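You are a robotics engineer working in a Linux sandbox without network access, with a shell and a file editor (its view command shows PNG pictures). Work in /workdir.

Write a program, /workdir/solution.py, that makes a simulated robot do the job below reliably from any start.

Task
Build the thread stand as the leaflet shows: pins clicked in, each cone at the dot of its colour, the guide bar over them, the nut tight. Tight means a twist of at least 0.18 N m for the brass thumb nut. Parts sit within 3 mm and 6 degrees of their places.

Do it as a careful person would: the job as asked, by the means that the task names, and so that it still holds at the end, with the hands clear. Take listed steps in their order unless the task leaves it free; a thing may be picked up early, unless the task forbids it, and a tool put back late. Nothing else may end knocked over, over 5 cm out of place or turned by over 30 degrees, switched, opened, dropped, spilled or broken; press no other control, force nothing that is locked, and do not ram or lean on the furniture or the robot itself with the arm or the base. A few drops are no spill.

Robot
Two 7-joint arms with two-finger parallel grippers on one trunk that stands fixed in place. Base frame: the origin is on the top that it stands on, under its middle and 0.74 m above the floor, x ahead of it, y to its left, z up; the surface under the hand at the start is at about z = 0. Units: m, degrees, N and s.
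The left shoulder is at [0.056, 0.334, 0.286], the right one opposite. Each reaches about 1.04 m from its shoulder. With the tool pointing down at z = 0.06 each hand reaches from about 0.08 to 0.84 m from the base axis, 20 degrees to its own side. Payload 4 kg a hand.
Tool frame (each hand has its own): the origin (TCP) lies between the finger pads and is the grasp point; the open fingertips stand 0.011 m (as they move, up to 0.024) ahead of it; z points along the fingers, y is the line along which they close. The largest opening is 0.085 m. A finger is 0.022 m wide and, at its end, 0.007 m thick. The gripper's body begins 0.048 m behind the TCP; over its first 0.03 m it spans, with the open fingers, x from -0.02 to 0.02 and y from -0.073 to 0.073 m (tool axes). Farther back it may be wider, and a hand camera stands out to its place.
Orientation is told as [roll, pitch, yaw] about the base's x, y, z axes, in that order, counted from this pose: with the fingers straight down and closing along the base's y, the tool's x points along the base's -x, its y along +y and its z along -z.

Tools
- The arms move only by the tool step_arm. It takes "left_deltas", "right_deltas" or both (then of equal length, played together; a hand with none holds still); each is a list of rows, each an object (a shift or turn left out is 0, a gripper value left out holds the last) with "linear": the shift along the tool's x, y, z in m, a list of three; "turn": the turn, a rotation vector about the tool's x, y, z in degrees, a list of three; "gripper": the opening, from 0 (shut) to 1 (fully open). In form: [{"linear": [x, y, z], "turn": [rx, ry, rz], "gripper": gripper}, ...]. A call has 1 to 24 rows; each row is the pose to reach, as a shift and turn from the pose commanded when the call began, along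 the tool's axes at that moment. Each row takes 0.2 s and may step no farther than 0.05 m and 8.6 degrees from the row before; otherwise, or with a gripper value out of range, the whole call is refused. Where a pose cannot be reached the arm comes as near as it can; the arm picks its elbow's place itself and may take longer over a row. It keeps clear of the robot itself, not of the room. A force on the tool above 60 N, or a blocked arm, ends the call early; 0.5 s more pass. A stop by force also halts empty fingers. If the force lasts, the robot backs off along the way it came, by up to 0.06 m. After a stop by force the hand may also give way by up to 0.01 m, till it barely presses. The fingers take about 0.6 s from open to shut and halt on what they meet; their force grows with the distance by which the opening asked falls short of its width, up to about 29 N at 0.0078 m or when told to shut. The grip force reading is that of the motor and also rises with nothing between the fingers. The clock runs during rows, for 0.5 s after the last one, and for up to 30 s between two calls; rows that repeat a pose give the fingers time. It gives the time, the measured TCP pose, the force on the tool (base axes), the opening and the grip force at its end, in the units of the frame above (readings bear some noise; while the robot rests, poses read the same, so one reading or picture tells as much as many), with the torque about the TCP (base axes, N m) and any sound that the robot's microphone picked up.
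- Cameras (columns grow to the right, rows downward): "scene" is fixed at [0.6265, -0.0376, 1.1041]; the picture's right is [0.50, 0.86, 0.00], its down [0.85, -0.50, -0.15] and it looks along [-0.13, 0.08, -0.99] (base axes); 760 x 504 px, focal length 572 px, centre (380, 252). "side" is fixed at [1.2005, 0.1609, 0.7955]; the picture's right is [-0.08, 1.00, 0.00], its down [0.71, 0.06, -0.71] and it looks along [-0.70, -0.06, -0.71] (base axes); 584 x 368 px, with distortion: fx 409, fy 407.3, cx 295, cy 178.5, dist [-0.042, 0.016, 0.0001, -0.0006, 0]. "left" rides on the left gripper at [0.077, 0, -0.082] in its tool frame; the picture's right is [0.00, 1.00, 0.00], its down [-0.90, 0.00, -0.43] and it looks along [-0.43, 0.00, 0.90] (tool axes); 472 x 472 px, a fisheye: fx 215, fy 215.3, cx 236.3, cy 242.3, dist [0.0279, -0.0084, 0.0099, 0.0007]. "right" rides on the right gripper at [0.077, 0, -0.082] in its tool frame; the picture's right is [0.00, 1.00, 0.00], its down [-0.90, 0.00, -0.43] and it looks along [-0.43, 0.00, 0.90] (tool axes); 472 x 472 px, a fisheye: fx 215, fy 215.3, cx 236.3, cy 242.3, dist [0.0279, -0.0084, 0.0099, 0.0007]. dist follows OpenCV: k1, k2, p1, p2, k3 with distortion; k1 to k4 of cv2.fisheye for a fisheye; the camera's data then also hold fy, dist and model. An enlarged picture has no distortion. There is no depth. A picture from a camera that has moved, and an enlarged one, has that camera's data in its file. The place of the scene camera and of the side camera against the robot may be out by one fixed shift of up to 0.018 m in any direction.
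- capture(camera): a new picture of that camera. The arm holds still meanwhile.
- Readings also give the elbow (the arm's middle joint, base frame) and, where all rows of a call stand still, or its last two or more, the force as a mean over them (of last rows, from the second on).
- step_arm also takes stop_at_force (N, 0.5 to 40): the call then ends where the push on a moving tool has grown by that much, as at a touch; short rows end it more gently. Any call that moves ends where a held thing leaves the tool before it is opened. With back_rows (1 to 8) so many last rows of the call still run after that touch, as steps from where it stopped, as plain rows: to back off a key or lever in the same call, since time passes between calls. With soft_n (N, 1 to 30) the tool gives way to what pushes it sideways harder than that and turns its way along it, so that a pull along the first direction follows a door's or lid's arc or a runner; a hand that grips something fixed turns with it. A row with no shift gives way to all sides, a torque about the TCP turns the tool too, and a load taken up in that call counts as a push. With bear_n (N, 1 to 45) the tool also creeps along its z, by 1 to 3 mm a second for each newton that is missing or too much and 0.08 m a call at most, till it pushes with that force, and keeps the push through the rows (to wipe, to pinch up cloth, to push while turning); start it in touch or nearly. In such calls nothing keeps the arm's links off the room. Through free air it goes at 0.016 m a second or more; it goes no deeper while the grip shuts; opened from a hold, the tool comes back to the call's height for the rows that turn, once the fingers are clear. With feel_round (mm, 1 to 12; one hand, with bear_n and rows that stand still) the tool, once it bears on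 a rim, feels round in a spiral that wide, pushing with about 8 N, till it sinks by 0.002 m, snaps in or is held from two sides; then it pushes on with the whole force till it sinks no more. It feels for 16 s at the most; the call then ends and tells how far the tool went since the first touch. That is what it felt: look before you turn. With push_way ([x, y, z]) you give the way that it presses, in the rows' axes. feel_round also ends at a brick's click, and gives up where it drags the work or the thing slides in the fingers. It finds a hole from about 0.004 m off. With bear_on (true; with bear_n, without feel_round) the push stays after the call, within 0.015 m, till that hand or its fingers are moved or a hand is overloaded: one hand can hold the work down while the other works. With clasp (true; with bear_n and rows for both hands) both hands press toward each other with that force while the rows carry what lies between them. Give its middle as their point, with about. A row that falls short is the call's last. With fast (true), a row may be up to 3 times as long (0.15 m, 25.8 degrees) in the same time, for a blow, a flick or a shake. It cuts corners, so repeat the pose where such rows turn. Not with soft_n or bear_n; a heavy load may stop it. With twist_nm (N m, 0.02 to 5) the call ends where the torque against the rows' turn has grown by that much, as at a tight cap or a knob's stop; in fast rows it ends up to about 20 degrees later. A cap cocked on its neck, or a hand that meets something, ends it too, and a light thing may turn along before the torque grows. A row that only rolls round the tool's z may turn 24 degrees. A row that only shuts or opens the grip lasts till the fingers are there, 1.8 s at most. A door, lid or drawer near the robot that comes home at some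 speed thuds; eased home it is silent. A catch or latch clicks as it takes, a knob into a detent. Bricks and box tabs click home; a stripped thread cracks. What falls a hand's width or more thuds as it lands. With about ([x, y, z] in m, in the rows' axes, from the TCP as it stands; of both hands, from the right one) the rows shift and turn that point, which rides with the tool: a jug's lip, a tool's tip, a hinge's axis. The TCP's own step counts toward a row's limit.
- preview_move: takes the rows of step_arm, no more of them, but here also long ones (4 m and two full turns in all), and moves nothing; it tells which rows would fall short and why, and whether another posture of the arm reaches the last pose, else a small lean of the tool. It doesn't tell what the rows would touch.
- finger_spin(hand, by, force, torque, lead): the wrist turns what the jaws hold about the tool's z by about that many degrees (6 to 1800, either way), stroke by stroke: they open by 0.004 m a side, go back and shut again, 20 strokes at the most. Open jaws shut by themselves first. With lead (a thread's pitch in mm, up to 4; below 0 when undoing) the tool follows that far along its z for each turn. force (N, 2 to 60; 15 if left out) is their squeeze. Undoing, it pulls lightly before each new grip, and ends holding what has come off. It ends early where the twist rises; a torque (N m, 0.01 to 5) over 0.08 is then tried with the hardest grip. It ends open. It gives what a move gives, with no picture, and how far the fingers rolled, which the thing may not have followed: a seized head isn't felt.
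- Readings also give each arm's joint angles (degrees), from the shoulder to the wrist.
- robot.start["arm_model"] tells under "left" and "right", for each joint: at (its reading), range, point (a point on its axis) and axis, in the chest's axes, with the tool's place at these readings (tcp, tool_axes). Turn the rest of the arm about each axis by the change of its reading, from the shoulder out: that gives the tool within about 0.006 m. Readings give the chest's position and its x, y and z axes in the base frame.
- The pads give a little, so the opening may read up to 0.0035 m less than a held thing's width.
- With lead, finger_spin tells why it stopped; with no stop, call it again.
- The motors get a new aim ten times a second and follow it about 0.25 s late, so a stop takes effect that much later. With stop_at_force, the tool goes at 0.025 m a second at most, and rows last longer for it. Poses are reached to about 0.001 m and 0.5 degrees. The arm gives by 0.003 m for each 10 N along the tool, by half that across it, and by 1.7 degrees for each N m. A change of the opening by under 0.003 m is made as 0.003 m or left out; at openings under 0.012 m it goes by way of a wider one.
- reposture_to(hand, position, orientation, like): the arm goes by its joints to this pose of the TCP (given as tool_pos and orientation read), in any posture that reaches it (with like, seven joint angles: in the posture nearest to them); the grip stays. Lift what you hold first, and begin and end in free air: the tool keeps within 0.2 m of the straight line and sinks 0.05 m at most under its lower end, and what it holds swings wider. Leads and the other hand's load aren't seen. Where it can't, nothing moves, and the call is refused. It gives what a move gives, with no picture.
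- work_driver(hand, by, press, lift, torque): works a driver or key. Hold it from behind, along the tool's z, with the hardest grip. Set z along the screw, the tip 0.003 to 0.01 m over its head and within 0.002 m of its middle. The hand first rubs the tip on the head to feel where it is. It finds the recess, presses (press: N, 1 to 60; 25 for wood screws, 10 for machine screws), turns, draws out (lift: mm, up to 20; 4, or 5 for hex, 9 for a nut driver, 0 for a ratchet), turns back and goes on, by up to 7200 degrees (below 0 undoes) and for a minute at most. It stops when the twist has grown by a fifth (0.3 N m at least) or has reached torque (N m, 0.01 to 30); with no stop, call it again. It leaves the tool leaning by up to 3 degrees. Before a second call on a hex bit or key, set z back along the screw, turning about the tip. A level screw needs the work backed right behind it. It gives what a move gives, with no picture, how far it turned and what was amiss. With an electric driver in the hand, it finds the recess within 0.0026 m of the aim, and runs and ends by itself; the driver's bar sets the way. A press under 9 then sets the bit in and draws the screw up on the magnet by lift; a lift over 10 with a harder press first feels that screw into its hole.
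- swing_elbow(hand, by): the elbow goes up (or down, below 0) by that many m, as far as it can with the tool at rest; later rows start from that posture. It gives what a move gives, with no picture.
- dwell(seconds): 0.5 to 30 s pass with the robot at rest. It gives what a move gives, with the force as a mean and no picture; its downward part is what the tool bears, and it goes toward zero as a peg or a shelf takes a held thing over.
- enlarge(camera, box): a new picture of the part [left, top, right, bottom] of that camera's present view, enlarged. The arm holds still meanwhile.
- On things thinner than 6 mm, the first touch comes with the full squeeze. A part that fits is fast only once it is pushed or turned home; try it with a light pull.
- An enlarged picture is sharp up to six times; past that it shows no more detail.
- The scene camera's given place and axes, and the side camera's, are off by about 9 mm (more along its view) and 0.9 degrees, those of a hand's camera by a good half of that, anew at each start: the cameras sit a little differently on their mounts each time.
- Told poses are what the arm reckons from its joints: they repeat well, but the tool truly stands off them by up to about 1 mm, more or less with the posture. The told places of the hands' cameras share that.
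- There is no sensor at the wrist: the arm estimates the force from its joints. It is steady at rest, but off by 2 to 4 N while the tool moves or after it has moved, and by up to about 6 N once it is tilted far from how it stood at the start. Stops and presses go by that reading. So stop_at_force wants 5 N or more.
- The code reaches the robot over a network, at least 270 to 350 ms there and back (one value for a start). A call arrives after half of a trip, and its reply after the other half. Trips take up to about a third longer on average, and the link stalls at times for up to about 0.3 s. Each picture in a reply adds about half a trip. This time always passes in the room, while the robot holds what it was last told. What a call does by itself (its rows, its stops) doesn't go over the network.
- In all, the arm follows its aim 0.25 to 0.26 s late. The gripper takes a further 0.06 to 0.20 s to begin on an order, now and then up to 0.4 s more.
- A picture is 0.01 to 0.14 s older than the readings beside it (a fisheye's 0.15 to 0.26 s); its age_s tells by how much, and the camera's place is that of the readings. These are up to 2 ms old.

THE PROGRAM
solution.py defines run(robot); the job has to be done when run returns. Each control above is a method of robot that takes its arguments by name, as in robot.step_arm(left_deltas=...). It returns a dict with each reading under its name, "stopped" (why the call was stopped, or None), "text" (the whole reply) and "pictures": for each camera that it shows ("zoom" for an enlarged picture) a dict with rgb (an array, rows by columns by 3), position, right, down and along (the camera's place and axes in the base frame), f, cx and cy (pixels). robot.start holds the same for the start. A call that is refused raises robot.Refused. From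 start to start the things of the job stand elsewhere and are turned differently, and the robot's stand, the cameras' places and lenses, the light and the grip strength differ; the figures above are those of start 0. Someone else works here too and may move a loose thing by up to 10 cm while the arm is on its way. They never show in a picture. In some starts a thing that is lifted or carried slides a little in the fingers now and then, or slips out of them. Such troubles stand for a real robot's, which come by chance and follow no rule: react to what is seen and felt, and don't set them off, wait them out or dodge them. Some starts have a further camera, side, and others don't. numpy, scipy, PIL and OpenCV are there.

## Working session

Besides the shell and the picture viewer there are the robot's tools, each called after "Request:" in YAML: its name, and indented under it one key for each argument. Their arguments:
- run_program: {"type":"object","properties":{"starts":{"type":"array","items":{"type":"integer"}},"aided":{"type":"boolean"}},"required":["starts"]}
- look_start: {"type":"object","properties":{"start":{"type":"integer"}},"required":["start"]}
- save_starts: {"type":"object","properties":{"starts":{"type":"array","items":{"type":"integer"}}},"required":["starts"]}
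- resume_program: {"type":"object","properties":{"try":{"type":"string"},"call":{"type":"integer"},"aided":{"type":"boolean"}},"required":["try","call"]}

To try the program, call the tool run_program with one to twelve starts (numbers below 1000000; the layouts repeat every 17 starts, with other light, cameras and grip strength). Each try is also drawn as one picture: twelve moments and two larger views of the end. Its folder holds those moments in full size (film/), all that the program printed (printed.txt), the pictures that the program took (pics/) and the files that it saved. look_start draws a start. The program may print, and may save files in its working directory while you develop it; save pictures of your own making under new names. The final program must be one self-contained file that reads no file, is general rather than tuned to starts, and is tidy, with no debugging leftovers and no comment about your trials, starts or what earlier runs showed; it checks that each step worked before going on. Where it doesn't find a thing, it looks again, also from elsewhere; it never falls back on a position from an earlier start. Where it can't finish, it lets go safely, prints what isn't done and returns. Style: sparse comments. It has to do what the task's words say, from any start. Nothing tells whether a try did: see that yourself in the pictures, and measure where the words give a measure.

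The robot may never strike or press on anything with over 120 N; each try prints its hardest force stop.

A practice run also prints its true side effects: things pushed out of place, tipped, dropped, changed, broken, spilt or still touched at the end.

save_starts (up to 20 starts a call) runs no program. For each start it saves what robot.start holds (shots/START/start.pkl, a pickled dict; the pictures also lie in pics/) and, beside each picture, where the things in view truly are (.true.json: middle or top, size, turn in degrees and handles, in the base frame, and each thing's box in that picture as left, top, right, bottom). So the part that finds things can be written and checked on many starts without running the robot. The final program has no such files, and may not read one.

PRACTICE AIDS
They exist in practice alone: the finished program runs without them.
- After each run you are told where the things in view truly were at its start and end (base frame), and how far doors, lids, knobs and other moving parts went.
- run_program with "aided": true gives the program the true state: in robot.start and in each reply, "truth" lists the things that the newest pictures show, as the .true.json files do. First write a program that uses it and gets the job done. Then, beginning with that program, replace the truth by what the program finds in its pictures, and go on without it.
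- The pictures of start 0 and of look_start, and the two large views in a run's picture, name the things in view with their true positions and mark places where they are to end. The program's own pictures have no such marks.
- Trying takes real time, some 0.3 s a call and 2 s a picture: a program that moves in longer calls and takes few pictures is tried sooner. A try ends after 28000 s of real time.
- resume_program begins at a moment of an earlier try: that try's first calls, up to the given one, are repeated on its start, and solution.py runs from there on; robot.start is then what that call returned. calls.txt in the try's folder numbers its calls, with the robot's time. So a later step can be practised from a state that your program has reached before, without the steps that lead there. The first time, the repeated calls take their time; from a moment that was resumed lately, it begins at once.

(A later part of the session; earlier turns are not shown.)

View /workdir/tmp/m.png

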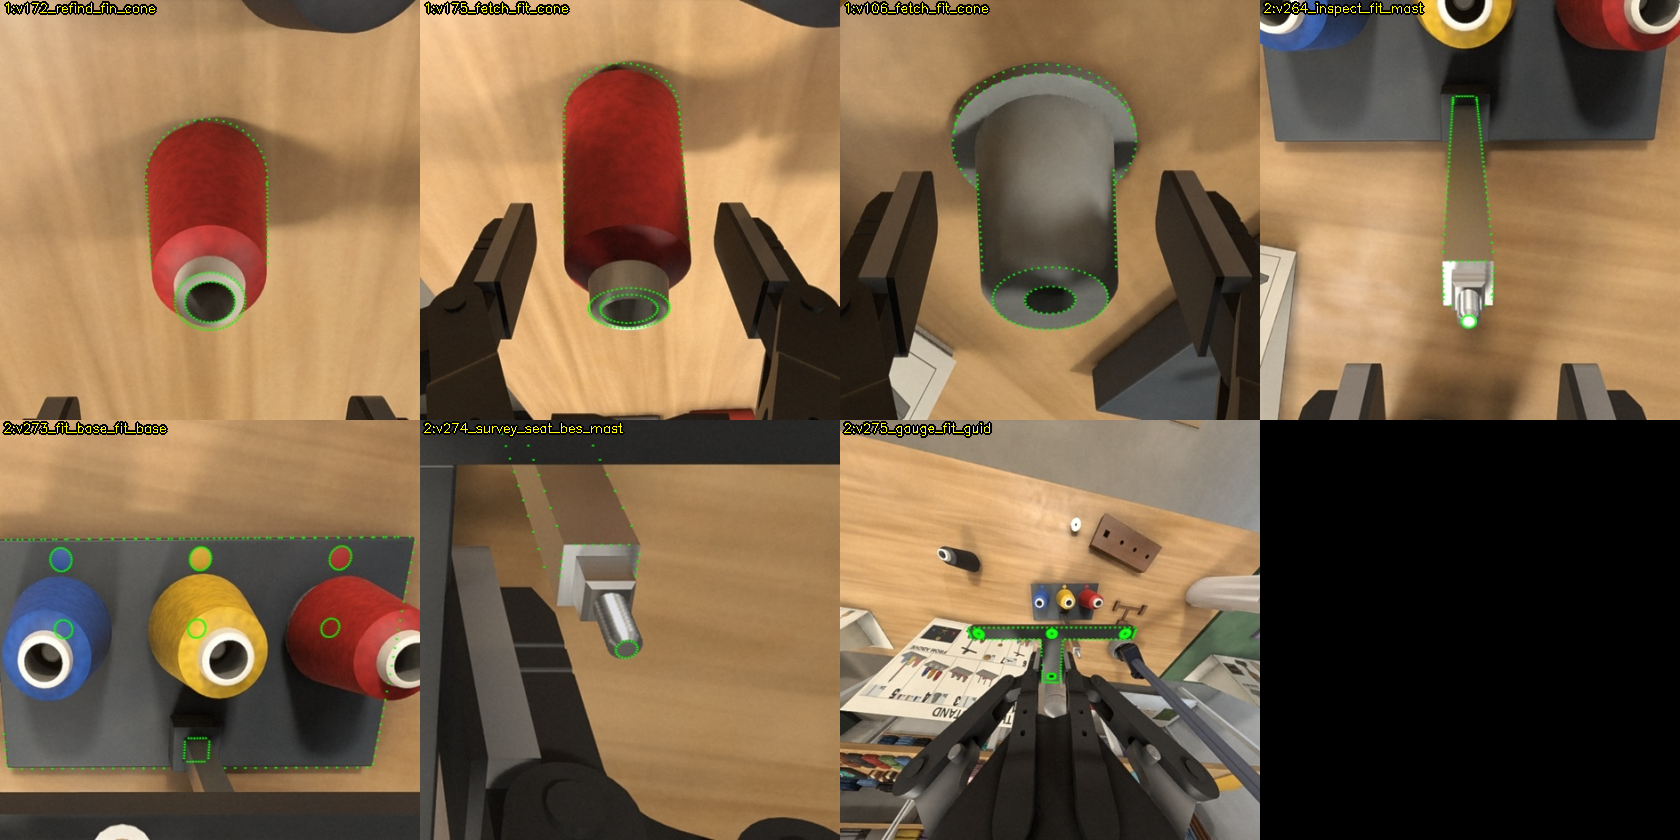

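```bash
cd /workdir && wc -l src/* dev/* && cat src/a_geom.py src/b_parts.py
```

```text
  148 src/a_geom.py
  161 src/b_parts.py
  243 src/c_vision.py
  209 src/d_arm.py
  223 src/e_cell.py
  343 src/f_job.py
   28 dev/core0.py
   81 dev/core1.py
   66 dev/debug.py
    2 dev/mk.sh
   15 dev/mont.py
    8 dev/off.py
   31 dev/vis0.py
   46 dev/x1.py
  100 dev/x2.py
   20 dev/x3.py
 1724 total
"""Builds the thread stand: pins, cone holders, cones, mast, guide bar, thumb nut."""
import itertools
import math

import cv2
import numpy as np
from scipy import ndimage
from scipy.optimize import least_squares
from scipy.spatial import ConvexHull
from scipy.spatial.transform import Rotation

MM = 0.001
UP = np.array([0.0, 0.0, 1.0])
HANDS = ("left", "right")
TOOL_DOWN = np.diag([-1.0, 1.0, -1.0])


class Trouble(Exception):
    """A step did not work; it may be tried again."""


def wrap(angle, period=360.0):
    return (angle + period / 2) % period - period / 2


def unit(v):
    return v / (np.linalg.norm(v, axis=-1, keepdims=True) + 1e-12)


def heading(v):
    return math.degrees(math.atan2(v[1], v[0]))


def rot(axis, degrees):
    x, y, z = axis
    k = np.array([[0.0, -z, y], [z, 0.0, -x], [-y, x, 0.0]])
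    a = math.radians(degrees)
    return np.eye(3) + math.sin(a) * k + (1 - math.cos(a)) * k @ k


def turn_of(matrix):
    return Rotation.from_matrix(matrix).as_rotvec(degrees=True)


class Pose:
    def __init__(self, p, R=None):
        self.p = np.array(p, float)
        self.R = np.eye(3) if R is None else np.array(R, float)

    def __mul__(self, other):
        return Pose(self.p + self.R @ other.p, self.R @ other.R)

    def __call__(self, points):
        return np.asarray(points, float) @ self.R.T + self.p

    def inv(self):
        return Pose(-self.R.T @ self.p, self.R.T)

    def moved(self, shift):
        return Pose(self.p + shift, self.R)

    def raised(self, dz):
        return self.moved(UP * dz)

    def nudged(self, step):
        """Shifted and turned (radians) along its own axes."""
        return self * Pose(step[:3], Rotation.from_rotvec(step[3:6]).as_matrix())

    def toward(self, other, share):
        turn = Rotation.from_rotvec(turn_of(self.R.T @ other.R) * share, degrees=True)
        return Pose(self.p + (other.p - self.p) * share, self.R @ turn.as_matrix())

    def gap(self, other):
        return np.linalg.norm(self.p - other.p), np.linalg.norm(turn_of(self.R.T @ other.R))

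    @property
    def yaw(self):
        return heading(self.R[:, 0])

    @property
    def tilt(self):
        return math.degrees(math.acos(np.clip(self.R[2, 2], -1, 1)))


def upright(p, yaw=0.0):
    return Pose(p, rot(UP, yaw))


def tool_pose(p, yaw, lean=0.0):
    """Fingers down; a lean above 0 lifts the side with the camera."""
    return Pose(p, rot(UP, yaw) @ rot((0, 1, 0), lean) @ TOOL_DOWN)


class Kinematics:
    """One arm's joints, for planning with the elbow up."""

    def __init__(self, start, hand):
        model = start["arm_model"][hand]
        chest = Pose(start["chest position"], np.array(start["chest axes"]).T)
        self.at = np.array(model["at"], float)
        self.low, self.high = np.array(model["range"], float).T
        self.points = chest(model["point"])
        self.axes = unit(np.array(model["axis"], float) @ chest.R.T)
        self.tool = chest * Pose(model["tcp"], Rotation.from_matrix(np.array(model["tool_axes"]).T).as_matrix())
        self.shoulder = np.array([*self.points[0, :2], self.points[1, 2]])
        self.upper = np.linalg.norm(self.points[3] - self.points[1])
        self.fore = np.linalg.norm(self.points[5] - self.points[3])
        self.hand = np.linalg.norm(self.tool.p - self.points[5])
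        self.home = np.array([0.0, 30.0, 0.0, 80.0, 0.0, 70.0, 0.0])

    def forward(self, q):
        R, t = np.eye(3), np.zeros(3)
        points, axes = np.empty((7, 3)), np.empty((7, 3))
        for i in range(7):
            points[i], axes[i] = R @ self.points[i] + t, R @ self.axes[i]
            turn = rot(axes[i], q[i] - self.at[i])
            R, t = turn @ R, turn @ (t - points[i]) + points[i]
        return Pose(t, R) * self.tool, points, axes

    def solve(self, pose):
        """Joint angles with the elbow up, or None where the pose is out of reach."""
        to_wrist = pose.p - pose.R[:, 2] * self.hand - self.shoulder
        reach = np.linalg.norm(to_wrist)
        if not abs(self.upper - self.fore) + 0.02 < reach < self.upper + self.fore - 0.004:
            return None
        q = self.home.copy()
        _, points, axes = self.forward(q)
        q[0] = wrap(heading(to_wrist) - heading(np.cross(axes[1], UP))) * np.sign(axes[0, 2])
        q[3] = math.degrees(math.acos((reach ** 2 - self.upper ** 2 - self.fore ** 2) / (2 * self.upper * self.fore)))
        q[1] = math.degrees(math.acos(to_wrist[2] / reach) - math.asin(self.fore * math.sin(math.radians(q[3])) / reach))
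        _, points, axes = self.forward(q)
        fore, z = unit(points[5] - points[3]), pose.R[:, 2]
        bend = math.degrees(math.acos(np.clip(fore @ z, -1, 1)))
        q[5] = bend
        q[4] = self._angle(axes[4], self.forward(q)[0].R[:, 2], z)
        now, _, axes = self.forward(q)
        q[6] = self._angle(axes[6], now.R[:, 0], pose.R[:, 0])
        return q

    @staticmethod
    def _angle(axis, a, b):
        return math.degrees(math.atan2(axis @ np.cross(a, b), a @ b - (a @ axis) * (b @ axis)))

    def margin(self, q):
        """Degrees to the nearest joint limit or stretched elbow."""
        if q is None:
            return -99.0
        return min((q - self.low).min(), (self.high - q).min(), q[3] - 15, q[5] - 5, 100 - abs(q[4]))


# Shapes of the parts, given in mm with z up from the part's foot. An edge is a row of
# point, tangent, polarity (+1: darker inside, -1: brighter inside, 0: either) and weight.

def circle(x, y, z, r, polarity=0, weight=1.0):
    a = np.linspace(0, 2 * np.pi, int(np.clip(5 * r, 20, 56)), endpoint=False)
    c, s, o = np.cos(a), np.sin(a), np.ones_like(a)
    return np.c_[(x + r * c) * MM, (y + r * s) * MM, z * MM * o, -s, c, 0 * o, polarity * o, weight * o]


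def line(a, b, polarity=0, weight=1.0, count=None):
    a, b = np.array(a, float), np.array(b, float)
    count = count or int(np.clip(np.linalg.norm(b - a) / 5, 7, 36))
    t = np.linspace(0.15, 0.85, count)[:, None] if count <= 8 else (np.arange(count)[:, None] + 0.5) / count
    return np.c_[(a + (b - a) * t) * MM, np.tile([*unit(b - a), polarity, weight], (count, 1))]


def outline(corners, z, polarity=0, weight=1.0):
    return np.vstack([line((*a, z), (*b, z), polarity, weight) for a, b in zip(corners, corners[1:] + corners[:1])])


def rectangle(x, y, z, hx, hy, polarity=0, weight=1.0):
    return outline([(x - hx, y - hy), (x + hx, y - hy), (x + hx, y + hy), (x - hx, y + hy)], z, polarity, weight)


class Part:
    """boxes: (x, y, half x, half y, z0, z1); rounds: (z0, z1, r0, r1) about the z axis."""

    def __init__(self, name, top, edges, boxes=(), rounds=(), period=0, flanks=()):
        self.name, self.top, self.period = name, top * MM, period
        self.edges = np.vstack(edges)
        self.boxes, self.rounds, self.flanks = (np.array(s, float) * MM for s in (boxes, rounds, flanks))
        self.radius = np.linalg.norm(self.edges[:, :2], axis=1).max()
        balls = []
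        for z0, z1, r0, r1 in self.rounds:
            for t, a in itertools.product(np.linspace(0, 1, 2 + int((z1 - z0) / 0.02)), np.arange(8) * np.pi / 4):
                r = r0 + (r1 - r0) * t
                balls.append((r * math.cos(a), r * math.sin(a), z0 + (z1 - z0) * t, 0))
            balls.append((0, 0, z0, 0))
        for x, y, hx, hy, z0, z1 in self.boxes:
            spans = ((x - hx, x + hx), (y - hy, y + hy), (z0, z1), (0, 0))
            balls += itertools.product(*({*np.linspace(a, b, 2 + int((b - a) / 0.02))} for a, b in spans))
        self.balls = np.array(balls)
        self.middle = (self.balls.min(0) + self.balls.max(0))[:3] / 2

    def distance(self, points):
        x, y, z = np.moveaxis(points, -1, 0)
        nearest = np.full(x.shape, 9.0)
        gaps = [(abs(x - cx) - hx, abs(y - cy) - hy, abs(z - (z0 + z1) / 2) - (z1 - z0) / 2)
                for cx, cy, hx, hy, z0, z1 in self.boxes]
        gaps += [(np.hypot(x, y) - np.interp(z, (z0, z1), (r0, r1)), abs(z - (z0 + z1) / 2) - (z1 - z0) / 2)
                 for z0, z1, r0, r1 in self.rounds]
        for gap in map(np.array, gaps):
            outside = np.sqrt((np.maximum(gap, 0) ** 2).sum(0))
            nearest = np.minimum(nearest, outside + np.minimum(gap.max(0), 0))
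        return nearest

    def edges_from(self, eye):
        """The fixed edges and the outlines of the round flanks as seen from a point."""
        edges = [self.edges]
        for z0, z1, r0, r1 in self.flanks:
            cosine = (r0 + (r1 - r0) / (z1 - z0) * (eye[2] - z0)) / max(np.hypot(*eye[:2]), 1e-6)
            if abs(cosine) < 0.8:
                for a in math.atan2(eye[1], eye[0]) + math.acos(cosine) * np.array([1, -1]):
                    c, s = math.cos(a), math.sin(a)
                    ends = np.array([[r0 * c, r0 * s, z0], [r1 * c, r1 * s, z1]]) / MM
                    edges.append(line(*ends, count=18))
        return np.vstack(edges)


PLATE_TOP = 20 * MM
HOLES = [np.array([x, 0.0, 20.0]) * MM for x in (-78, 0, 78)]
DOTS = [np.array([x, -37.4, 20.3]) * MM for x in (-78, 0, 78)]
SOCKET = np.array([0.0, 65.0, 48.0]) * MM
PIN_SEATS = [np.array([x, 0.0, 6.0]) * MM for x in (-75, -28, 19)]
MAST_SEAT = np.array([72.0, 0.0, 4.0]) * MM
SHOULDER = 225 * MM
REST_TOP = 14 * MM

BASE = Part(
    "base", 20,
    [circle(x, 0, 20, 5.2, 1) for x in (-78, 0, 78)] + [circle(x, -37.4, 20.3, 6) for x in (-78, 0, 78)]
    + [rectangle(0, 65, 48, 7.2, 7.2, 1), rectangle(0, 19.3, 20, 118, 67, 0, 0.15),
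       rectangle(0, 19.3, 0, 118, 67, 0, 0.05)],
    boxes=[(0, 19.3, 118, 67, 0, 20), (0, 65, 13.7, 13.7, 20, 48)], period=360)
BLOCK = Part(
    "pin block", 26, [rectangle(0, 0, 26, 100, 35), rectangle(0, 0, 0, 100, 35, 0, 0.3)],
    boxes=[(0, 0, 100, 35, 0, 26)], period=180)
PIN = Part(
    "pin", 90, [circle(0, 0, 90, 4), circle(0, 0, 89, 5), circle(0, 0, 1, 5)],
    rounds=[(0, 89, 5, 5), (89, 90, 5, 4)], flanks=[(2, 86, 5, 5)])
HOLDER = Part(
    "cone holder", 50,
    [circle(0, 0, 50, 5.25, 1), circle(0, 0, 50, 12, 0, 0.3), circle(0, 0, 4, 26), circle(0, 0, 0, 26, 0, 0.3)],
    rounds=[(0, 4, 26, 26), (4, 46, 19.5, 14.3), (46, 50, 14.3, 12)], flanks=[(14, 44, 18.3, 14.55)])
CONE = Part(
    "cone", 105, [circle(0, 0, 105, 8, 1), circle(0, 0, 105, 11.3, 0, 0.2), circle(0, 0, 6, 29, 0, 0.3)],
    rounds=[(0, 6, 26, 26), (6, 90, 29, 20), (90, 105, 12, 11.3)], flanks=[(10, 86, 28.6, 20.4)])
MAST = Part(
    "mast", 225,
    [rectangle(0, 0, 225, 7, 7), rectangle(0, 0, 1, 7, 7), circle(0, 0, 245, 1.8, 0, 0.3)]
    + [line((x, y, 2), (x, y, 222)) for x in (-7, 7) for y in (-7, 7)],
    boxes=[(0, 0, 7, 7, 0, 225), (0, 0, 4.5, 4.5, 225, 234)], rounds=[(234, 245, 3, 3)], period=90)
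STUD = Part(
    "stud", 245, [circle(0, 0, 245, 1.8), circle(0, 0, 243.8, 3, 0, 0.5), circle(0, 0, 234.3, 3, 0, 0.5)],
    rounds=[(234, 243.8, 3, 3), (243.8, 245, 3, 1.8)], flanks=[(235, 243, 3, 3)])
BAR = Part(
    "guide bar", 10,
    [circle(x, -65, 10.3, r, p) for x in (-78, 0, 78) for r, p in ((5.2, -1), (2.5, 1))]
    + [rectangle(0, 0, 10, 4.7, 4.7, 0, 0.3),
       outline([(-88, -72), (88, -72), (88, -58), (12, -58), (12, 12), (-12, 12), (-12, -58), (-88, -58)], 10, 0, 0.15)],
    boxes=[(0, -65, 88, 7, 0, 10), (0, -23, 12, 35, 0, 10)], period=360)
NUT = Part(
    "nut", 15, [circle(0, 0, 15, 3.2, 1), circle(0, 0, 15, 13.8, 0, 0.5), circle(0, 0, 3, 13.8, 0, 0.2)],
    rounds=[(0, 3, 7, 7), (3, 15, 13.8, 13.8)])


class Thing:
    """A part at a place: loose, or fixed to the thing or hand that carries it."""

    def __init__(self, part, pose, parent=None, colour=None):
        self.part, self.local, self.parent, self.colour = part, pose, parent, colour

    @property
    def pose(self):
        return self.parent.pose * self.local if self.parent else self.local

    def put(self, pose, parent=None):
        self.parent, self.local = parent, parent.pose.inv() * pose if parent else pose

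    @property
    def points(self):
        return self.pose(self.part.balls[:, :3])

    def distance(self, points):
        return self.part.distance(self.pose.inv()(points))

    def __str__(self):
        return f"{self.colour} {self.part.name}" if self.colour else self.part.name


def fingertip(opening):
    """How far the fingertips stand ahead of the TCP."""
    return 0.011 + math.sqrt(0.05715 ** 2 - (opening / 2 - 0.0057) ** 2) - 0.0437


def hand_balls(opening):
    """The hand as balls (x, y, z, radius) in the tool frame; the pads come first."""
    y, tip = opening / 2 / MM, fingertip(opening) / MM
    pads = [(x, y + 3.7, tip - z, 3.7) for x in (-7.5, 0, 7.5) for z in (3.5, 11, 18.5, 26, 33.5)]
    side = [(x, y + 9, tip - z, 5.5) for x in (-6, 6) for z in (11, 20, 29)]
    for t in np.linspace(0, 1, 5):
        side += [(x, y + 22 + (38 - y) * t, (tip - 43) * (1 - t) - 82 * t, 9.5) for x in (-6, 6)]
        side += [(x, y + 10 + (3 - y) * t, (tip - 43) * (1 - t) - 76 * t, 9) for x in (-11, 11)]
    side += [(0, 14, -65, 20), (0, 34, -76, 18), (0, 14, -100, 27), (-41, 7, -88, 14), (-41, 7, -103, 14),
             (62, 32, -146, 18), (62, 10, -146, 18)]
    middle = [(0, 0, -z, r) for z, r in ((120, 39), (150, 39), (185, 40), (225, 44), (270, 48), (310, 50))]
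    middle += [(73, 0, -95, 17), (87, 0, -92, 17), (50, 0, -110, 12)]
    mirror = np.array([1, -1, 1, 1])
    return np.vstack([pads, pads * mirror, side, side * mirror, middle]) * MM
```

```bash
cd /workdir && cat src/c_vision.py
```

```text
def picture_pose(picture):
    axes = np.array([picture["right"], picture["down"], picture["along"]], float).T
    return Pose(picture["position"], Rotation.from_matrix(axes).as_matrix())


def lens(picture, points):
    """Pixels of points given in the camera's own frame."""
    x, y, z = np.moveaxis(points, -1, 0)
    if picture.get("model") == "fisheye":
        r = np.hypot(x, y) + 1e-12
        angle = np.arctan2(r, z)
        scale = angle * np.polyval([*picture["dist"][3::-1], 1], angle ** 2) / r
    else:
        scale = 1 / np.maximum(z, 1e-4)
    fx, fy = picture["f"], picture.get("fy", picture["f"])
    return np.stack([picture["cx"] + fx * x * scale, picture["cy"] + fy * y * scale], -1)


def apart(part, a, b):
    """How far a part moves at most from one pose to the other."""
    return np.linalg.norm(a(part.balls[:, :3]) - b(part.balls[:, :3]), axis=1).max()


def edge_field(rgb):
    """The direction of the edges, as unit vectors at twice their angle."""
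    gx, gy = (cv2.Sobel(rgb, cv2.CV_32F, *order) / 8 for order in ((1, 0), (0, 1)))
    power = (gx * gx + gy * gy).sum(-1) + 16
    return np.dstack([(gx * gx - gy * gy).sum(-1), 2 * (gx * gy).sum(-1)]) / power[..., None]


class Fit:
    def __init__(self, pose, support=0.0, seen=0.0, spread=None):
        self.pose, self.support, self.seen, self.spread = pose, support, seen, spread

    def good(self, support=0.7, seen=0.3):
        return self.support >= support and self.seen >= seen


class View:
    """A picture with its camera's corrected place; balls are the fingers that block it."""

    def __init__(self, picture, correction=np.zeros(6), balls=()):
        self.picture, self.balls = picture, balls
        self.told = picture_pose(picture)
        self.camera = self.told.nudged(correction)
        self.rgb = cv2.GaussianBlur(np.asarray(picture["rgb"], np.float32), (0, 0), 0.6)

    def project(self, points):
        return lens(self.picture, self.camera.inv()(points))

    def pixel(self, point):
        return max(self.camera.inv()(point)[2], 0.02) / self.picture["f"]

    def shows(self, points, border=4):
        uv = self.project(points)
        return ((uv > border) & (uv < np.array(self.rgb.shape[1::-1]) - border)).all(-1)

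    def sample(self, uv):
        flat = (uv.reshape(-1, uv.shape[-2], 2) - 0.5).astype(np.float32)
        colours = [ndimage.map_coordinates(self.rgb[..., k], flat[..., ::-1].transpose(2, 0, 1), order=1,
                                           mode="nearest") for k in range(3)]
        return np.stack(colours, -1).reshape(*uv.shape[:-1], 3)

    def colour(self, pose, edges):
        points = pose(edges[:, :3])
        return np.median(self.sample(self.project(points)[None])[0], axis=0)

    def free(self, points, own, others):
        """Which points nothing hides."""
        rays = unit(self.camera.p - points)
        free = self.shows(points)
        for *centre, radius in self.balls:
            offset = centre - points
            along = (offset * rays).sum(1)
            free &= (along < 0) | ((offset ** 2).sum(1) - along ** 2 > (radius + 0.7 * MM) ** 2)
        steps = np.r_[1, 2, 3.5, 5, 7, np.arange(10, 130, 4), np.arange(130, 280, 6)] * MM
        march = points[:, None] + rays[:, None] * steps[:, None]
        free &= (own.distance(march) > -0.25 * MM).all(1)
        low, high = march[..., :2].min((0, 1)), march[..., :2].max((0, 1))
        for other in others:
            reach = other.part.radius + other.part.top * math.sin(math.radians(other.pose.tilt)) + 0.01
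            if (other.pose.p[:2] > low - reach).all() and (other.pose.p[:2] < high + reach).all():
                free &= (other.distance(march) > np.minimum(1.5 * MM, 0.2 * steps) - 0.5 * MM).all(1)
        return free

    def find_edges(self, points, tangents, polarity, reach):
        """Looks across each edge; gives the pixels found, the normals and which were found."""
        uv = self.project(points)
        along = unit(self.project(points + tangents * 1e-4) - uv)
        normal = np.c_[-along[:, 1], along[:, 0]]
        offsets = np.arange(-math.ceil(2 * reach) - 3, math.ceil(2 * reach) + 3.5) / 2
        strip = uv[:, None, None] + np.array([-1.2, 0, 1.2])[:, None, None] * along[:, None, None]
        colours = self.sample(strip + offsets[:, None] * normal[:, None, None])
        across = (colours[:, :, 4:] - colours[:, :, :-4]).mean(1) / 2
        sideways = np.linalg.norm(colours[:, 2, 2:-2] - colours[:, 0, 2:-2], axis=-1) / 2.4
        size = np.linalg.norm(across, axis=-1)
        strength = np.where(polarity[:, None] == 0, size, across.sum(-1) / math.sqrt(3) * polarity[:, None])
        offsets = offsets[2:-2]
        peak = (strength[:, 1:-1] >= strength[:, :-2]) & (strength[:, 1:-1] > strength[:, 2:])
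        peak &= (strength[:, 1:-1] > 2.5) & (sideways[:, 1:-1] < 0.6 * size[:, 1:-1] + 0.7)
        merit = peak * np.sqrt(abs(strength[:, 1:-1])) * np.exp(-0.7 * (offsets[1:-1] / reach) ** 2)
        rows, best = np.arange(len(uv)), merit.argmax(1) + 1
        a, b, c = (strength[rows, best + k] for k in (-1, 0, 1))
        offset = offsets[best] + 0.25 * np.clip((c - a) / np.maximum(2 * b - a - c, 1e-6), -1, 1)
        return uv + normal * offset[:, None], normal, merit.max(1) > 0

    def fit(self, part, pose, slack, reach=4 * MM, others=()):
        """Fits a part's edges. slack: how far it may be off along (m) and about (degrees) its axes."""
        slack = np.maximum(np.r_[slack[:3], np.radians(slack[3:])], 1e-6)
        step, pixel = np.zeros(6), self.pixel(pose(part.middle))
        reach = max(reach / pixel, 2.5)
        for stage, span in enumerate((reach, reach * 0.6, max(reach / 3, 2), max(reach / 6, 1.5), 1.5)):
            now = pose.nudged(step)
            if stage in (0, 2):
                edges = part.edges_from(now.inv()(self.camera.p))
                total = edges[:, 7].sum()
                riders = [Thing(t.part, now * t.local) if getattr(t.parent, "part", None) is part else t for t in others]
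                edges = edges[self.free(now(edges[:, :3]), Thing(part, now), riders)]
                if len(edges) < 8:
                    return Fit(pose)
            found, normal, valid = self.find_edges(now(edges[:, :3]), edges[:, 3:6] @ now.R.T, edges[:, 6], span)

            def misses(x):
                return ((self.project(pose.nudged(x)(edges[:, :3])) - found) * normal).sum(1)

            miss = misses(step)
            slopes = np.array([(misses(step + d) - miss) / 1e-5 for d in np.eye(6) * 1e-5]).T
            change = np.zeros(6)
            for scale in np.maximum(span * np.array([1, 0.5, 0.3, 0.25, 0.25]), 0.5):
                weight = valid * edges[:, 7] / (1 + ((miss + slopes @ change) / scale) ** 2) ** 2 / (2 * scale) ** 2
                normal_matrix = slopes.T @ (slopes * weight[:, None]) + np.diag(slack ** -2)
                change = -np.linalg.solve(normal_matrix, slopes.T @ (weight * miss) + step / slack ** 2)
            step += change
        hit = valid & (abs(misses(step)) < max(1.0, 0.3 * MM / pixel))
        weight = edges[:, 7]
        spread = np.sqrt(np.diag(np.linalg.inv(normal_matrix)))
        return Fit(pose.nudged(step), weight[hit].sum() / weight.sum(), weight.sum() / total, spread)

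    def rank(self, edges, shifts, turns, blur):
        """How well the edges match the picture at each of many poses."""
        field = cv2.GaussianBlur(edge_field(self.rgb), (0, 0), blur)
        scores = []
        for first in range(0, len(shifts), 2000):
            p, R = shifts[first:first + 2000], turns[first:first + 2000]
            points = np.einsum("nij,kj->nki", R, edges[:, :3]) + p[:, None]
            uv = self.project(points)
            tx, ty = np.moveaxis(unit(self.project(points + np.einsum("nij,kj->nki", R, edges[:, 3:6]) * 1e-4) - uv), -1, 0)
            seen = cv2.remap(field, (uv - 0.5).astype(np.float32), None, cv2.INTER_LINEAR)
            scores.append((seen[..., 0] * (ty * ty - tx * tx) - seen[..., 1] * 2 * tx * ty) @ edges[:, 7])
        return np.concatenate(scores) / edges[:, 7].sum()

    def best_of(self, part, poses, slack, others=(), most=5):
        """Fits a part from the likeliest of many poses around the first."""
        edges = part.edges_from(poses[0].inv()(self.camera.p))
        edges = edges[self.free(poses[0](edges[:, :3]), Thing(part, poses[0]), others)]
        if len(edges) < 8:
            return Fit(poses[0])
        blur = max(1.0, 0.5 * MM / self.pixel(poses[0](part.middle)))
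        scores = self.rank(edges, np.array([p.p for p in poses]), np.array([p.R for p in poses]), blur)
        starts = []
        for i in np.argsort(-scores)[:200]:
            if len(starts) < most and all(apart(part, poses[i], other) > 2.5 * MM for other in starts):
                starts.append(poses[i])
        return max((self.fit(part, pose, slack, 1.5 * MM, others) for pose in starts), key=lambda f: f.support)

    def candidates(self, part, centre, radius, foot=0.0, yaws=None, most=6):
        """Likely upright places of a part, from the edges of its top face."""
        z = foot + part.top
        edges = part.edges[abs(part.edges[:, 2] - part.top) < MM]
        fine = max(0.8 * self.pixel([*centre[:2], z]), 0.4 * MM)
        shrink = max(1, round((1.8 if part.radius > 0.05 else 0.6) * MM / fine))
        cell = fine * shrink
        size = cv2.getOptimalDFTSize(int(2 * (radius + part.radius) / cell) + 8)
        axis = (np.arange(size * shrink) - (size // 2 + 0.5) * shrink + 0.5) * fine
        grid = np.stack(np.broadcast_arrays(centre[0] + axis[None], centre[1] + axis[:, None], z), -1)
        uv = (self.project(grid) - 0.5).astype(np.float32)
        flat = cv2.remap(self.rgb, uv[..., 0], uv[..., 1], cv2.INTER_LINEAR, borderMode=cv2.BORDER_REPLICATE)
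        field = cv2.resize(edge_field(flat) * self.shows(grid, 1)[..., None], (size, size), interpolation=cv2.INTER_AREA)
        spectrum = cv2.dft(cv2.GaussianBlur(field, (0, 0), 0.8), flags=cv2.DFT_COMPLEX_OUTPUT)
        if yaws is None:
            yaws = np.arange(0, part.period, 2.5 if part.radius > 0.05 else 6) if part.period else [0]
        best, best_yaw = np.zeros((size, size), np.float32), np.zeros((size, size))
        for yaw in yaws:
            turn = rot(UP, yaw)
            at, tangent = np.round(edges[:, :3] @ turn.T / cell).astype(int), edges[:, 3:6] @ turn.T
            stencil = np.zeros((size, size, 2), np.float32)
            tx, ty = tangent[:, 0], tangent[:, 1]
            np.add.at(stencil, (at[:, 1] % size, at[:, 0] % size), np.c_[ty * ty - tx * tx, -2 * tx * ty] / len(edges))
            product = cv2.mulSpectrums(spectrum, cv2.dft(stencil, flags=cv2.DFT_COMPLEX_OUTPUT), 0, conjB=True)
            score = cv2.idft(product, flags=cv2.DFT_SCALE)[..., 0]
            best_yaw[score > best] = yaw
            best = np.maximum(best, score)
        axis = (np.arange(size) - size // 2) * cell
        best *= np.hypot(axis[None], axis[:, None]) <= radius
        peaks = (best == ndimage.maximum_filter(best, int(6 * MM / cell) | 1)) & (best > max(0.14, 0.45 * best.max()))
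        ranked = sorted(zip(*np.nonzero(peaks)), key=lambda ij: -best[ij])[:most]
        return [upright([centre[0] + axis[j], centre[1] + axis[i], foot], best_yaw[i, j]) for i, j in ranked]

    def find(self, part, centre, radius, foot=0.0, others=(), depth=1.0 * MM, yaws=None, most=6):
        """All upright parts of a kind near a place, the best first."""
        slack = [5 * MM, 5 * MM, depth, 0, 0, 3 if part.period else 0]
        reach = (4 if part.radius > 0.05 else 1.5) * MM
        fits = [self.fit(part, pose, slack, reach, others) for pose in self.candidates(part, centre, radius, foot, yaws, most)]
        return sorted((f for f in fits if f.seen > 0.25), key=lambda f: -f.support)


def name_colour(sample, neutral):
    r, g, b = sample / np.maximum(neutral, 1)
    if b > 1.35 * r:
        return "blue"
    if r > 1.5 * b and r > 0.4:
        return "yellow" if g - b > 0.4 * (r - b) else "red"
    return "black"


def cone_colour(view, pose):
    return name_colour(view.colour(pose, circle(0, 0, 91, 16.5)), view.colour(pose, circle(0, 0, 105, 9.6)))


def dot_colours(view, pose):
    return [name_colour(view.colour(pose, circle(*dot / MM, 3)), view.colour(pose, circle(*dot / MM, 8.3))) for dot in DOTS]


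def looks_right(view, part, pose):
    """Tells a part from a chance match of edges by its shades."""
    def shade(*shape):
        return view.colour(pose, shape[0](*shape[1:]))

    if part is BASE:
        return shade(circle, 0, 0, 20, 2).sum() < 0.8 * shade(circle, 0, 0, 20, 9).sum()
    if part is BLOCK:
        inside, around = shade(rectangle, 0, 0, 26, 90, 25), shade(rectangle, 0, 0, 0, 125, 60)
        return inside[0] > 1.15 * inside[2] and inside[0] > 1.08 * inside[1] and 0.2 < inside[1] / around[1] < 0.85
    if part is BAR:
        return all(shade(circle, x, -65, 10, 3.8).sum() > 1.2 * shade(rectangle, 0, -30, 10, 6, 15).sum() for x in (-78, 0, 78))
    if part is NUT:
        face = shade(circle, 0, 0, 15, 9)
        return shade(circle, 0, 0, 15, 1.2).sum() < 0.7 * face.sum() and face[0] >= face[2]
    if part is HOLDER:
        return shade(circle, 0, 0, 50, 2.5).sum() < 0.7 * shade(circle, 0, 0, 50, 8.5).sum()
    return True
```

```bash
cd /workdir && cat src/d_arm.py
```

```text
FULL_OPEN = 0.085
TRUNK_RADIUS = 0.06


def split(pose):
    """Yaw and lean of a tool pose."""
    return heading(pose.R[:, 1]) - 90, math.degrees(math.atan2(pose.R[2, 0], -pose.R[2, 2]))


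class Arm:
    def __init__(self, cell, hand):
        self.cell, self.hand = cell, hand
        self.kin = Kinematics(cell.reply, hand)
        self.wide = View(cell.reply["pictures"][hand])
        self.mounts = [self.pose.inv() * self.wide.told]
        self.mount = self.mounts[0]
        self.correction = np.zeros(6)
        self.calibrated = False
        self.held = None
        self.commanded, self.agreed = self.pose, 1

    def reading(self, name):
        return np.array(self.cell.reply[f"{self.hand}_{name}"], float)

    @property
    def pose(self):
        turn = Rotation.from_euler("xyz", self.reading("orientation"), degrees=True)
        return Pose(self.reading("tool_pos"), turn.as_matrix() @ TOOL_DOWN)

    @property
    def opening(self):
        return float(np.clip(self.reading("opening"), 0, FULL_OPEN))

    def bearing(self, point):
        return heading(np.array(point[:2]) - self.kin.shoulder[:2])

    def balls(self, pose=None, fingers_only=False):
        balls = hand_balls(self.opening)
        balls = balls[balls[:, 2] > -0.08] if fingers_only else balls
        balls[:, :3] = (pose or self.pose)(balls[:, :3])
        return balls

    def clearance(self, poses, opening=None, skip=(), load=True):
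        """For each pose, the least distance of the hand and its load from anything else."""
        balls = hand_balls(self.opening if opening is None else opening)
        if self.held and load:
            carried = self.held.part.balls.copy()
            carried[:, :3] = self.held.local(carried[:, :3])
            balls = np.vstack([balls, carried])
        points = np.array([pose(balls[:, :3]) for pose in poses])
        gaps = np.minimum(points[..., 2], np.hypot(points[..., 0], points[..., 1]) - TRUNK_RADIUS)
        gaps = np.minimum(gaps, self.cell.unknown_distance(points))
        low, high = points.min((0, 1)) - 0.1, points.max((0, 1)) + 0.1
        for thing in self.cell.things:
            at, size = thing.pose.p, max(thing.part.radius, thing.part.top)
            if thing is not self.held and thing not in skip and (at > low - size).all() and (at < high + size).all():
                gaps = np.minimum(gaps, thing.distance(points))
        for other in self.cell.arms:
            if other is not self and np.linalg.norm(points[:, 0] - other.pose.p, axis=1).min() < 0.45:
                for *centre, radius in other.balls():
                    gaps = np.minimum(gaps, np.linalg.norm(points - centre, axis=-1) - radius)
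        return (gaps - balls[:, 3]).min(1)

    def margin(self, pose):
        return self.kin.margin(self.kin.solve(pose))

    def track(self, asked=None):
        """Rows count from the commanded pose, about which the readings scatter."""
        shift, turn = self.pose.gap(asked) if asked else (1, 0)
        self.agreed = min(self.agreed + 1, 4) if shift < 1.4 * MM and turn < 1 else 1
        self.commanded = (asked or self.pose).toward(self.pose, 1 / self.agreed)

    def act(self, name, **arguments):
        reply = self.cell.call(name, hand=self.hand, **arguments)
        self.track()
        return reply

    def play(self, poses, opening=None, **options):
        """Runs through the poses, a row each; True unless the robot stopped it."""
        for first in range(0, len(poses), 24):
            batch = poses[first:first + 24]
            steps = [self.commanded.inv() * pose for pose in batch]
            rows = [{"linear": step.p.round(6).tolist(), "turn": turn_of(step.R).round(4).tolist()} for step in steps]
            if opening is not None:
                rows[0]["gripper"] = float(np.clip(opening / FULL_OPEN, 0, 1))
            stopped = self.cell.call("step_arm", **{f"{self.hand}_deltas": rows}, **options)["stopped"]
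            if any(any(row["linear"] + row["turn"]) for row in rows) or options:
                self.track(None if stopped or "bear_n" in options else batch[-1])
            if stopped:
                return False
        return True

    def slide(self, goal, step=0.02, **options):
        """A straight move."""
        start = self.commanded
        shift, turn = start.gap(goal)
        count = max(1, math.ceil(shift / step), math.ceil(turn / 7))
        return self.play([start.toward(goal, k / count) for k in range(1, count + 1)], **options)

    def reach(self, goal, step=0.02):
        """A straight move through free air, repeated if it falls short."""
        for _ in range(3):
            if self.slide(goal, step) and self.pose.gap(goal)[0] < 1.4 * MM and self.pose.gap(goal)[1] < 1:
                return
        raise Trouble(f"the {self.hand} arm did not get there")

    def bear(self, force, rows=5, **options):
        down = self.commanded.R.T @ -UP
        return self.play([self.commanded] * rows, bear_n=force, push_way=down.tolist(), **options)

    def grip(self, opening):
        self.play([self.commanded] * 2, opening)

    def route(self, goal, height, pull):
        """Up, across and down; pull draws the high part toward the middle of the arm's reach."""
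        start = self.commanded
        (yaw0, lean0), (yaw1, lean1) = split(start), split(goal)
        yaw0 += 360 * math.floor((self.bearing(start.p) - yaw0) / 360 + 1)
        yaw1 += 360 * math.floor((self.bearing(goal.p) - yaw1) / 360 + 1)
        corners = [np.r_[start.p, yaw0, lean0], np.r_[goal.p, yaw1, lean1]]
        if height:
            above = [np.r_[c[:2], max(c[2], height), c[3:]] for c in corners]
            for corner in above:
                outward = corner[:2] - self.kin.shoulder[:2]
                corner[:2] -= unit(outward) * pull * np.sign(np.linalg.norm(outward) - 0.45)
            corners[1:1] = above
        corners = np.array(corners)
        legs = np.diff(corners, axis=0)
        rows = np.maximum(np.linalg.norm(legs[:, :3], axis=1) / (0.03 if self.held else 0.042),
                          np.hypot(legs[:, 3], legs[:, 4]) / 7.5)
        marks = np.r_[0, np.cumsum(rows + 1e-6)]
        ramp = np.r_[0.3, 0.65, np.ones(max(0, math.ceil(marks[-1] - 1.9))), 0.65, 0.3]
        at = np.cumsum(ramp) / ramp.sum() * marks[-1]
        path = np.array([np.interp(at, marks, column) for column in corners.T]).T
        return [tool_pose(row[:3], row[3], row[4]) for row in path[:-1]] + [goal]

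    def travel(self, goal, opening=None):
        """Goes through free air by the lowest clear route."""
        wide = max(self.opening, opening or 0)
        ends = self.clearance([self.pose, goal], wide)
        low = min(self.pose.p[2], goal.p[2])
        best = None
        for pull, height in itertools.product((0, 0.05, 0.1), [0, *np.arange(low + 0.03, 0.56, 0.03)]):
            path = self.route(goal, height, pull)
            way = np.array([[np.linalg.norm(pose.p - end.p) for end in (self.pose, goal)] for pose in path])
            wanted = np.minimum(self.cell.berth, (ends - 2 * MM + 0.12 * np.maximum(way - 0.03, 0)).min(1))
            lack = (wanted - self.clearance(path, wide)).max()
            if (best is None or lack < best[0]) and min(map(self.margin, path)) >= min(2, self.margin(self.pose) - 1):
                best = lack, path
                if lack <= 0:
                    break
        if best is None or best[0] > 0.6 * self.cell.berth:
            raise Trouble(f"the {self.hand} arm has no clear route")
        if not self.play(best[1] + [goal], opening):
            raise Trouble(f"the {self.hand} arm was stopped on its way")
        self.raise_elbow()
        if self.pose.gap(goal)[0] > 0.03 or self.pose.gap(goal)[1] > 15:
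            raise Trouble(f"the {self.hand} arm did not get there")
        if self.agreed == 1:
            self.reach(goal)

    def raise_elbow(self):
        """Returns the elbow to the top, which the plans assume."""
        joints = self.kin.solve(self.pose)
        if joints is not None and np.linalg.norm(self.kin.forward(joints)[1][3] - self.reading("elbow")) > 0.06:
            self.act("swing_elbow", by=0.3)

    @property
    def park_pose(self):
        bearing = 55 * np.sign(self.kin.shoulder[1])
        return tool_pose([*(self.kin.shoulder + rot(UP, bearing) @ [0.4, 0, 0])[:2], 0.44], bearing + 180)

    def park(self):
        goal = self.park_pose
        if self.pose.gap(goal)[0] < 0.02:
            return
        if self.pose.p[2] < 0.4:
            outward = self.pose.p[:2] - self.kin.shoulder[:2]
            spot = self.kin.shoulder[:2] + unit(outward) * np.clip(np.linalg.norm(outward), 0.3, 0.55)
            bearing = self.bearing(spot)
            self.travel(tool_pose([*spot, 0.42], bearing + np.clip((split(self.pose)[0] - bearing) % 360, 30, 330)))
        orientation = Rotation.from_matrix(goal.R @ TOOL_DOWN).as_euler("xyz", degrees=True)
        self.act("reposture_to", position=goal.p.tolist(), orientation=orientation.tolist(),
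                 like=self.kin.solve(goal).tolist())

    def preview(self, pose):
        """The view that the camera would have from a tool pose, without its picture."""
        self.wide.camera, self.wide.balls = (pose * self.mount).nudged(self.correction), self.balls(pose, True)
        return self.wide

    def look(self, points, border=0.012):
        """An enlarged picture of these points from the hand's camera."""
        wide, points = self.preview(self.pose), np.atleast_2d(points)
        pad = wide.picture["f"] * border / np.linalg.norm(points - wide.camera.p, axis=1).min()
        picture = self.cell.enlarge(self.hand, wide, wide.project(points), pad)
        if len(self.mounts) < 30:
            self.mounts.append(self.pose.inv() * picture_pose(picture))
            turns = Rotation.from_matrix([m.R for m in self.mounts])
            self.mount = Pose(np.median([m.p for m in self.mounts], axis=0), turns.mean().as_matrix())
        view = View(picture, self.correction, wide.balls)
        view.tool = view.told * self.mount.inv()
        return view

    def aim(self, point, distance, yaw, lean):
        """The tool pose from which the camera looks straight at a point."""
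        pose = tool_pose(point, yaw, lean)
        return pose.moved(-pose.R @ self.mount([0, 0, distance]))
```

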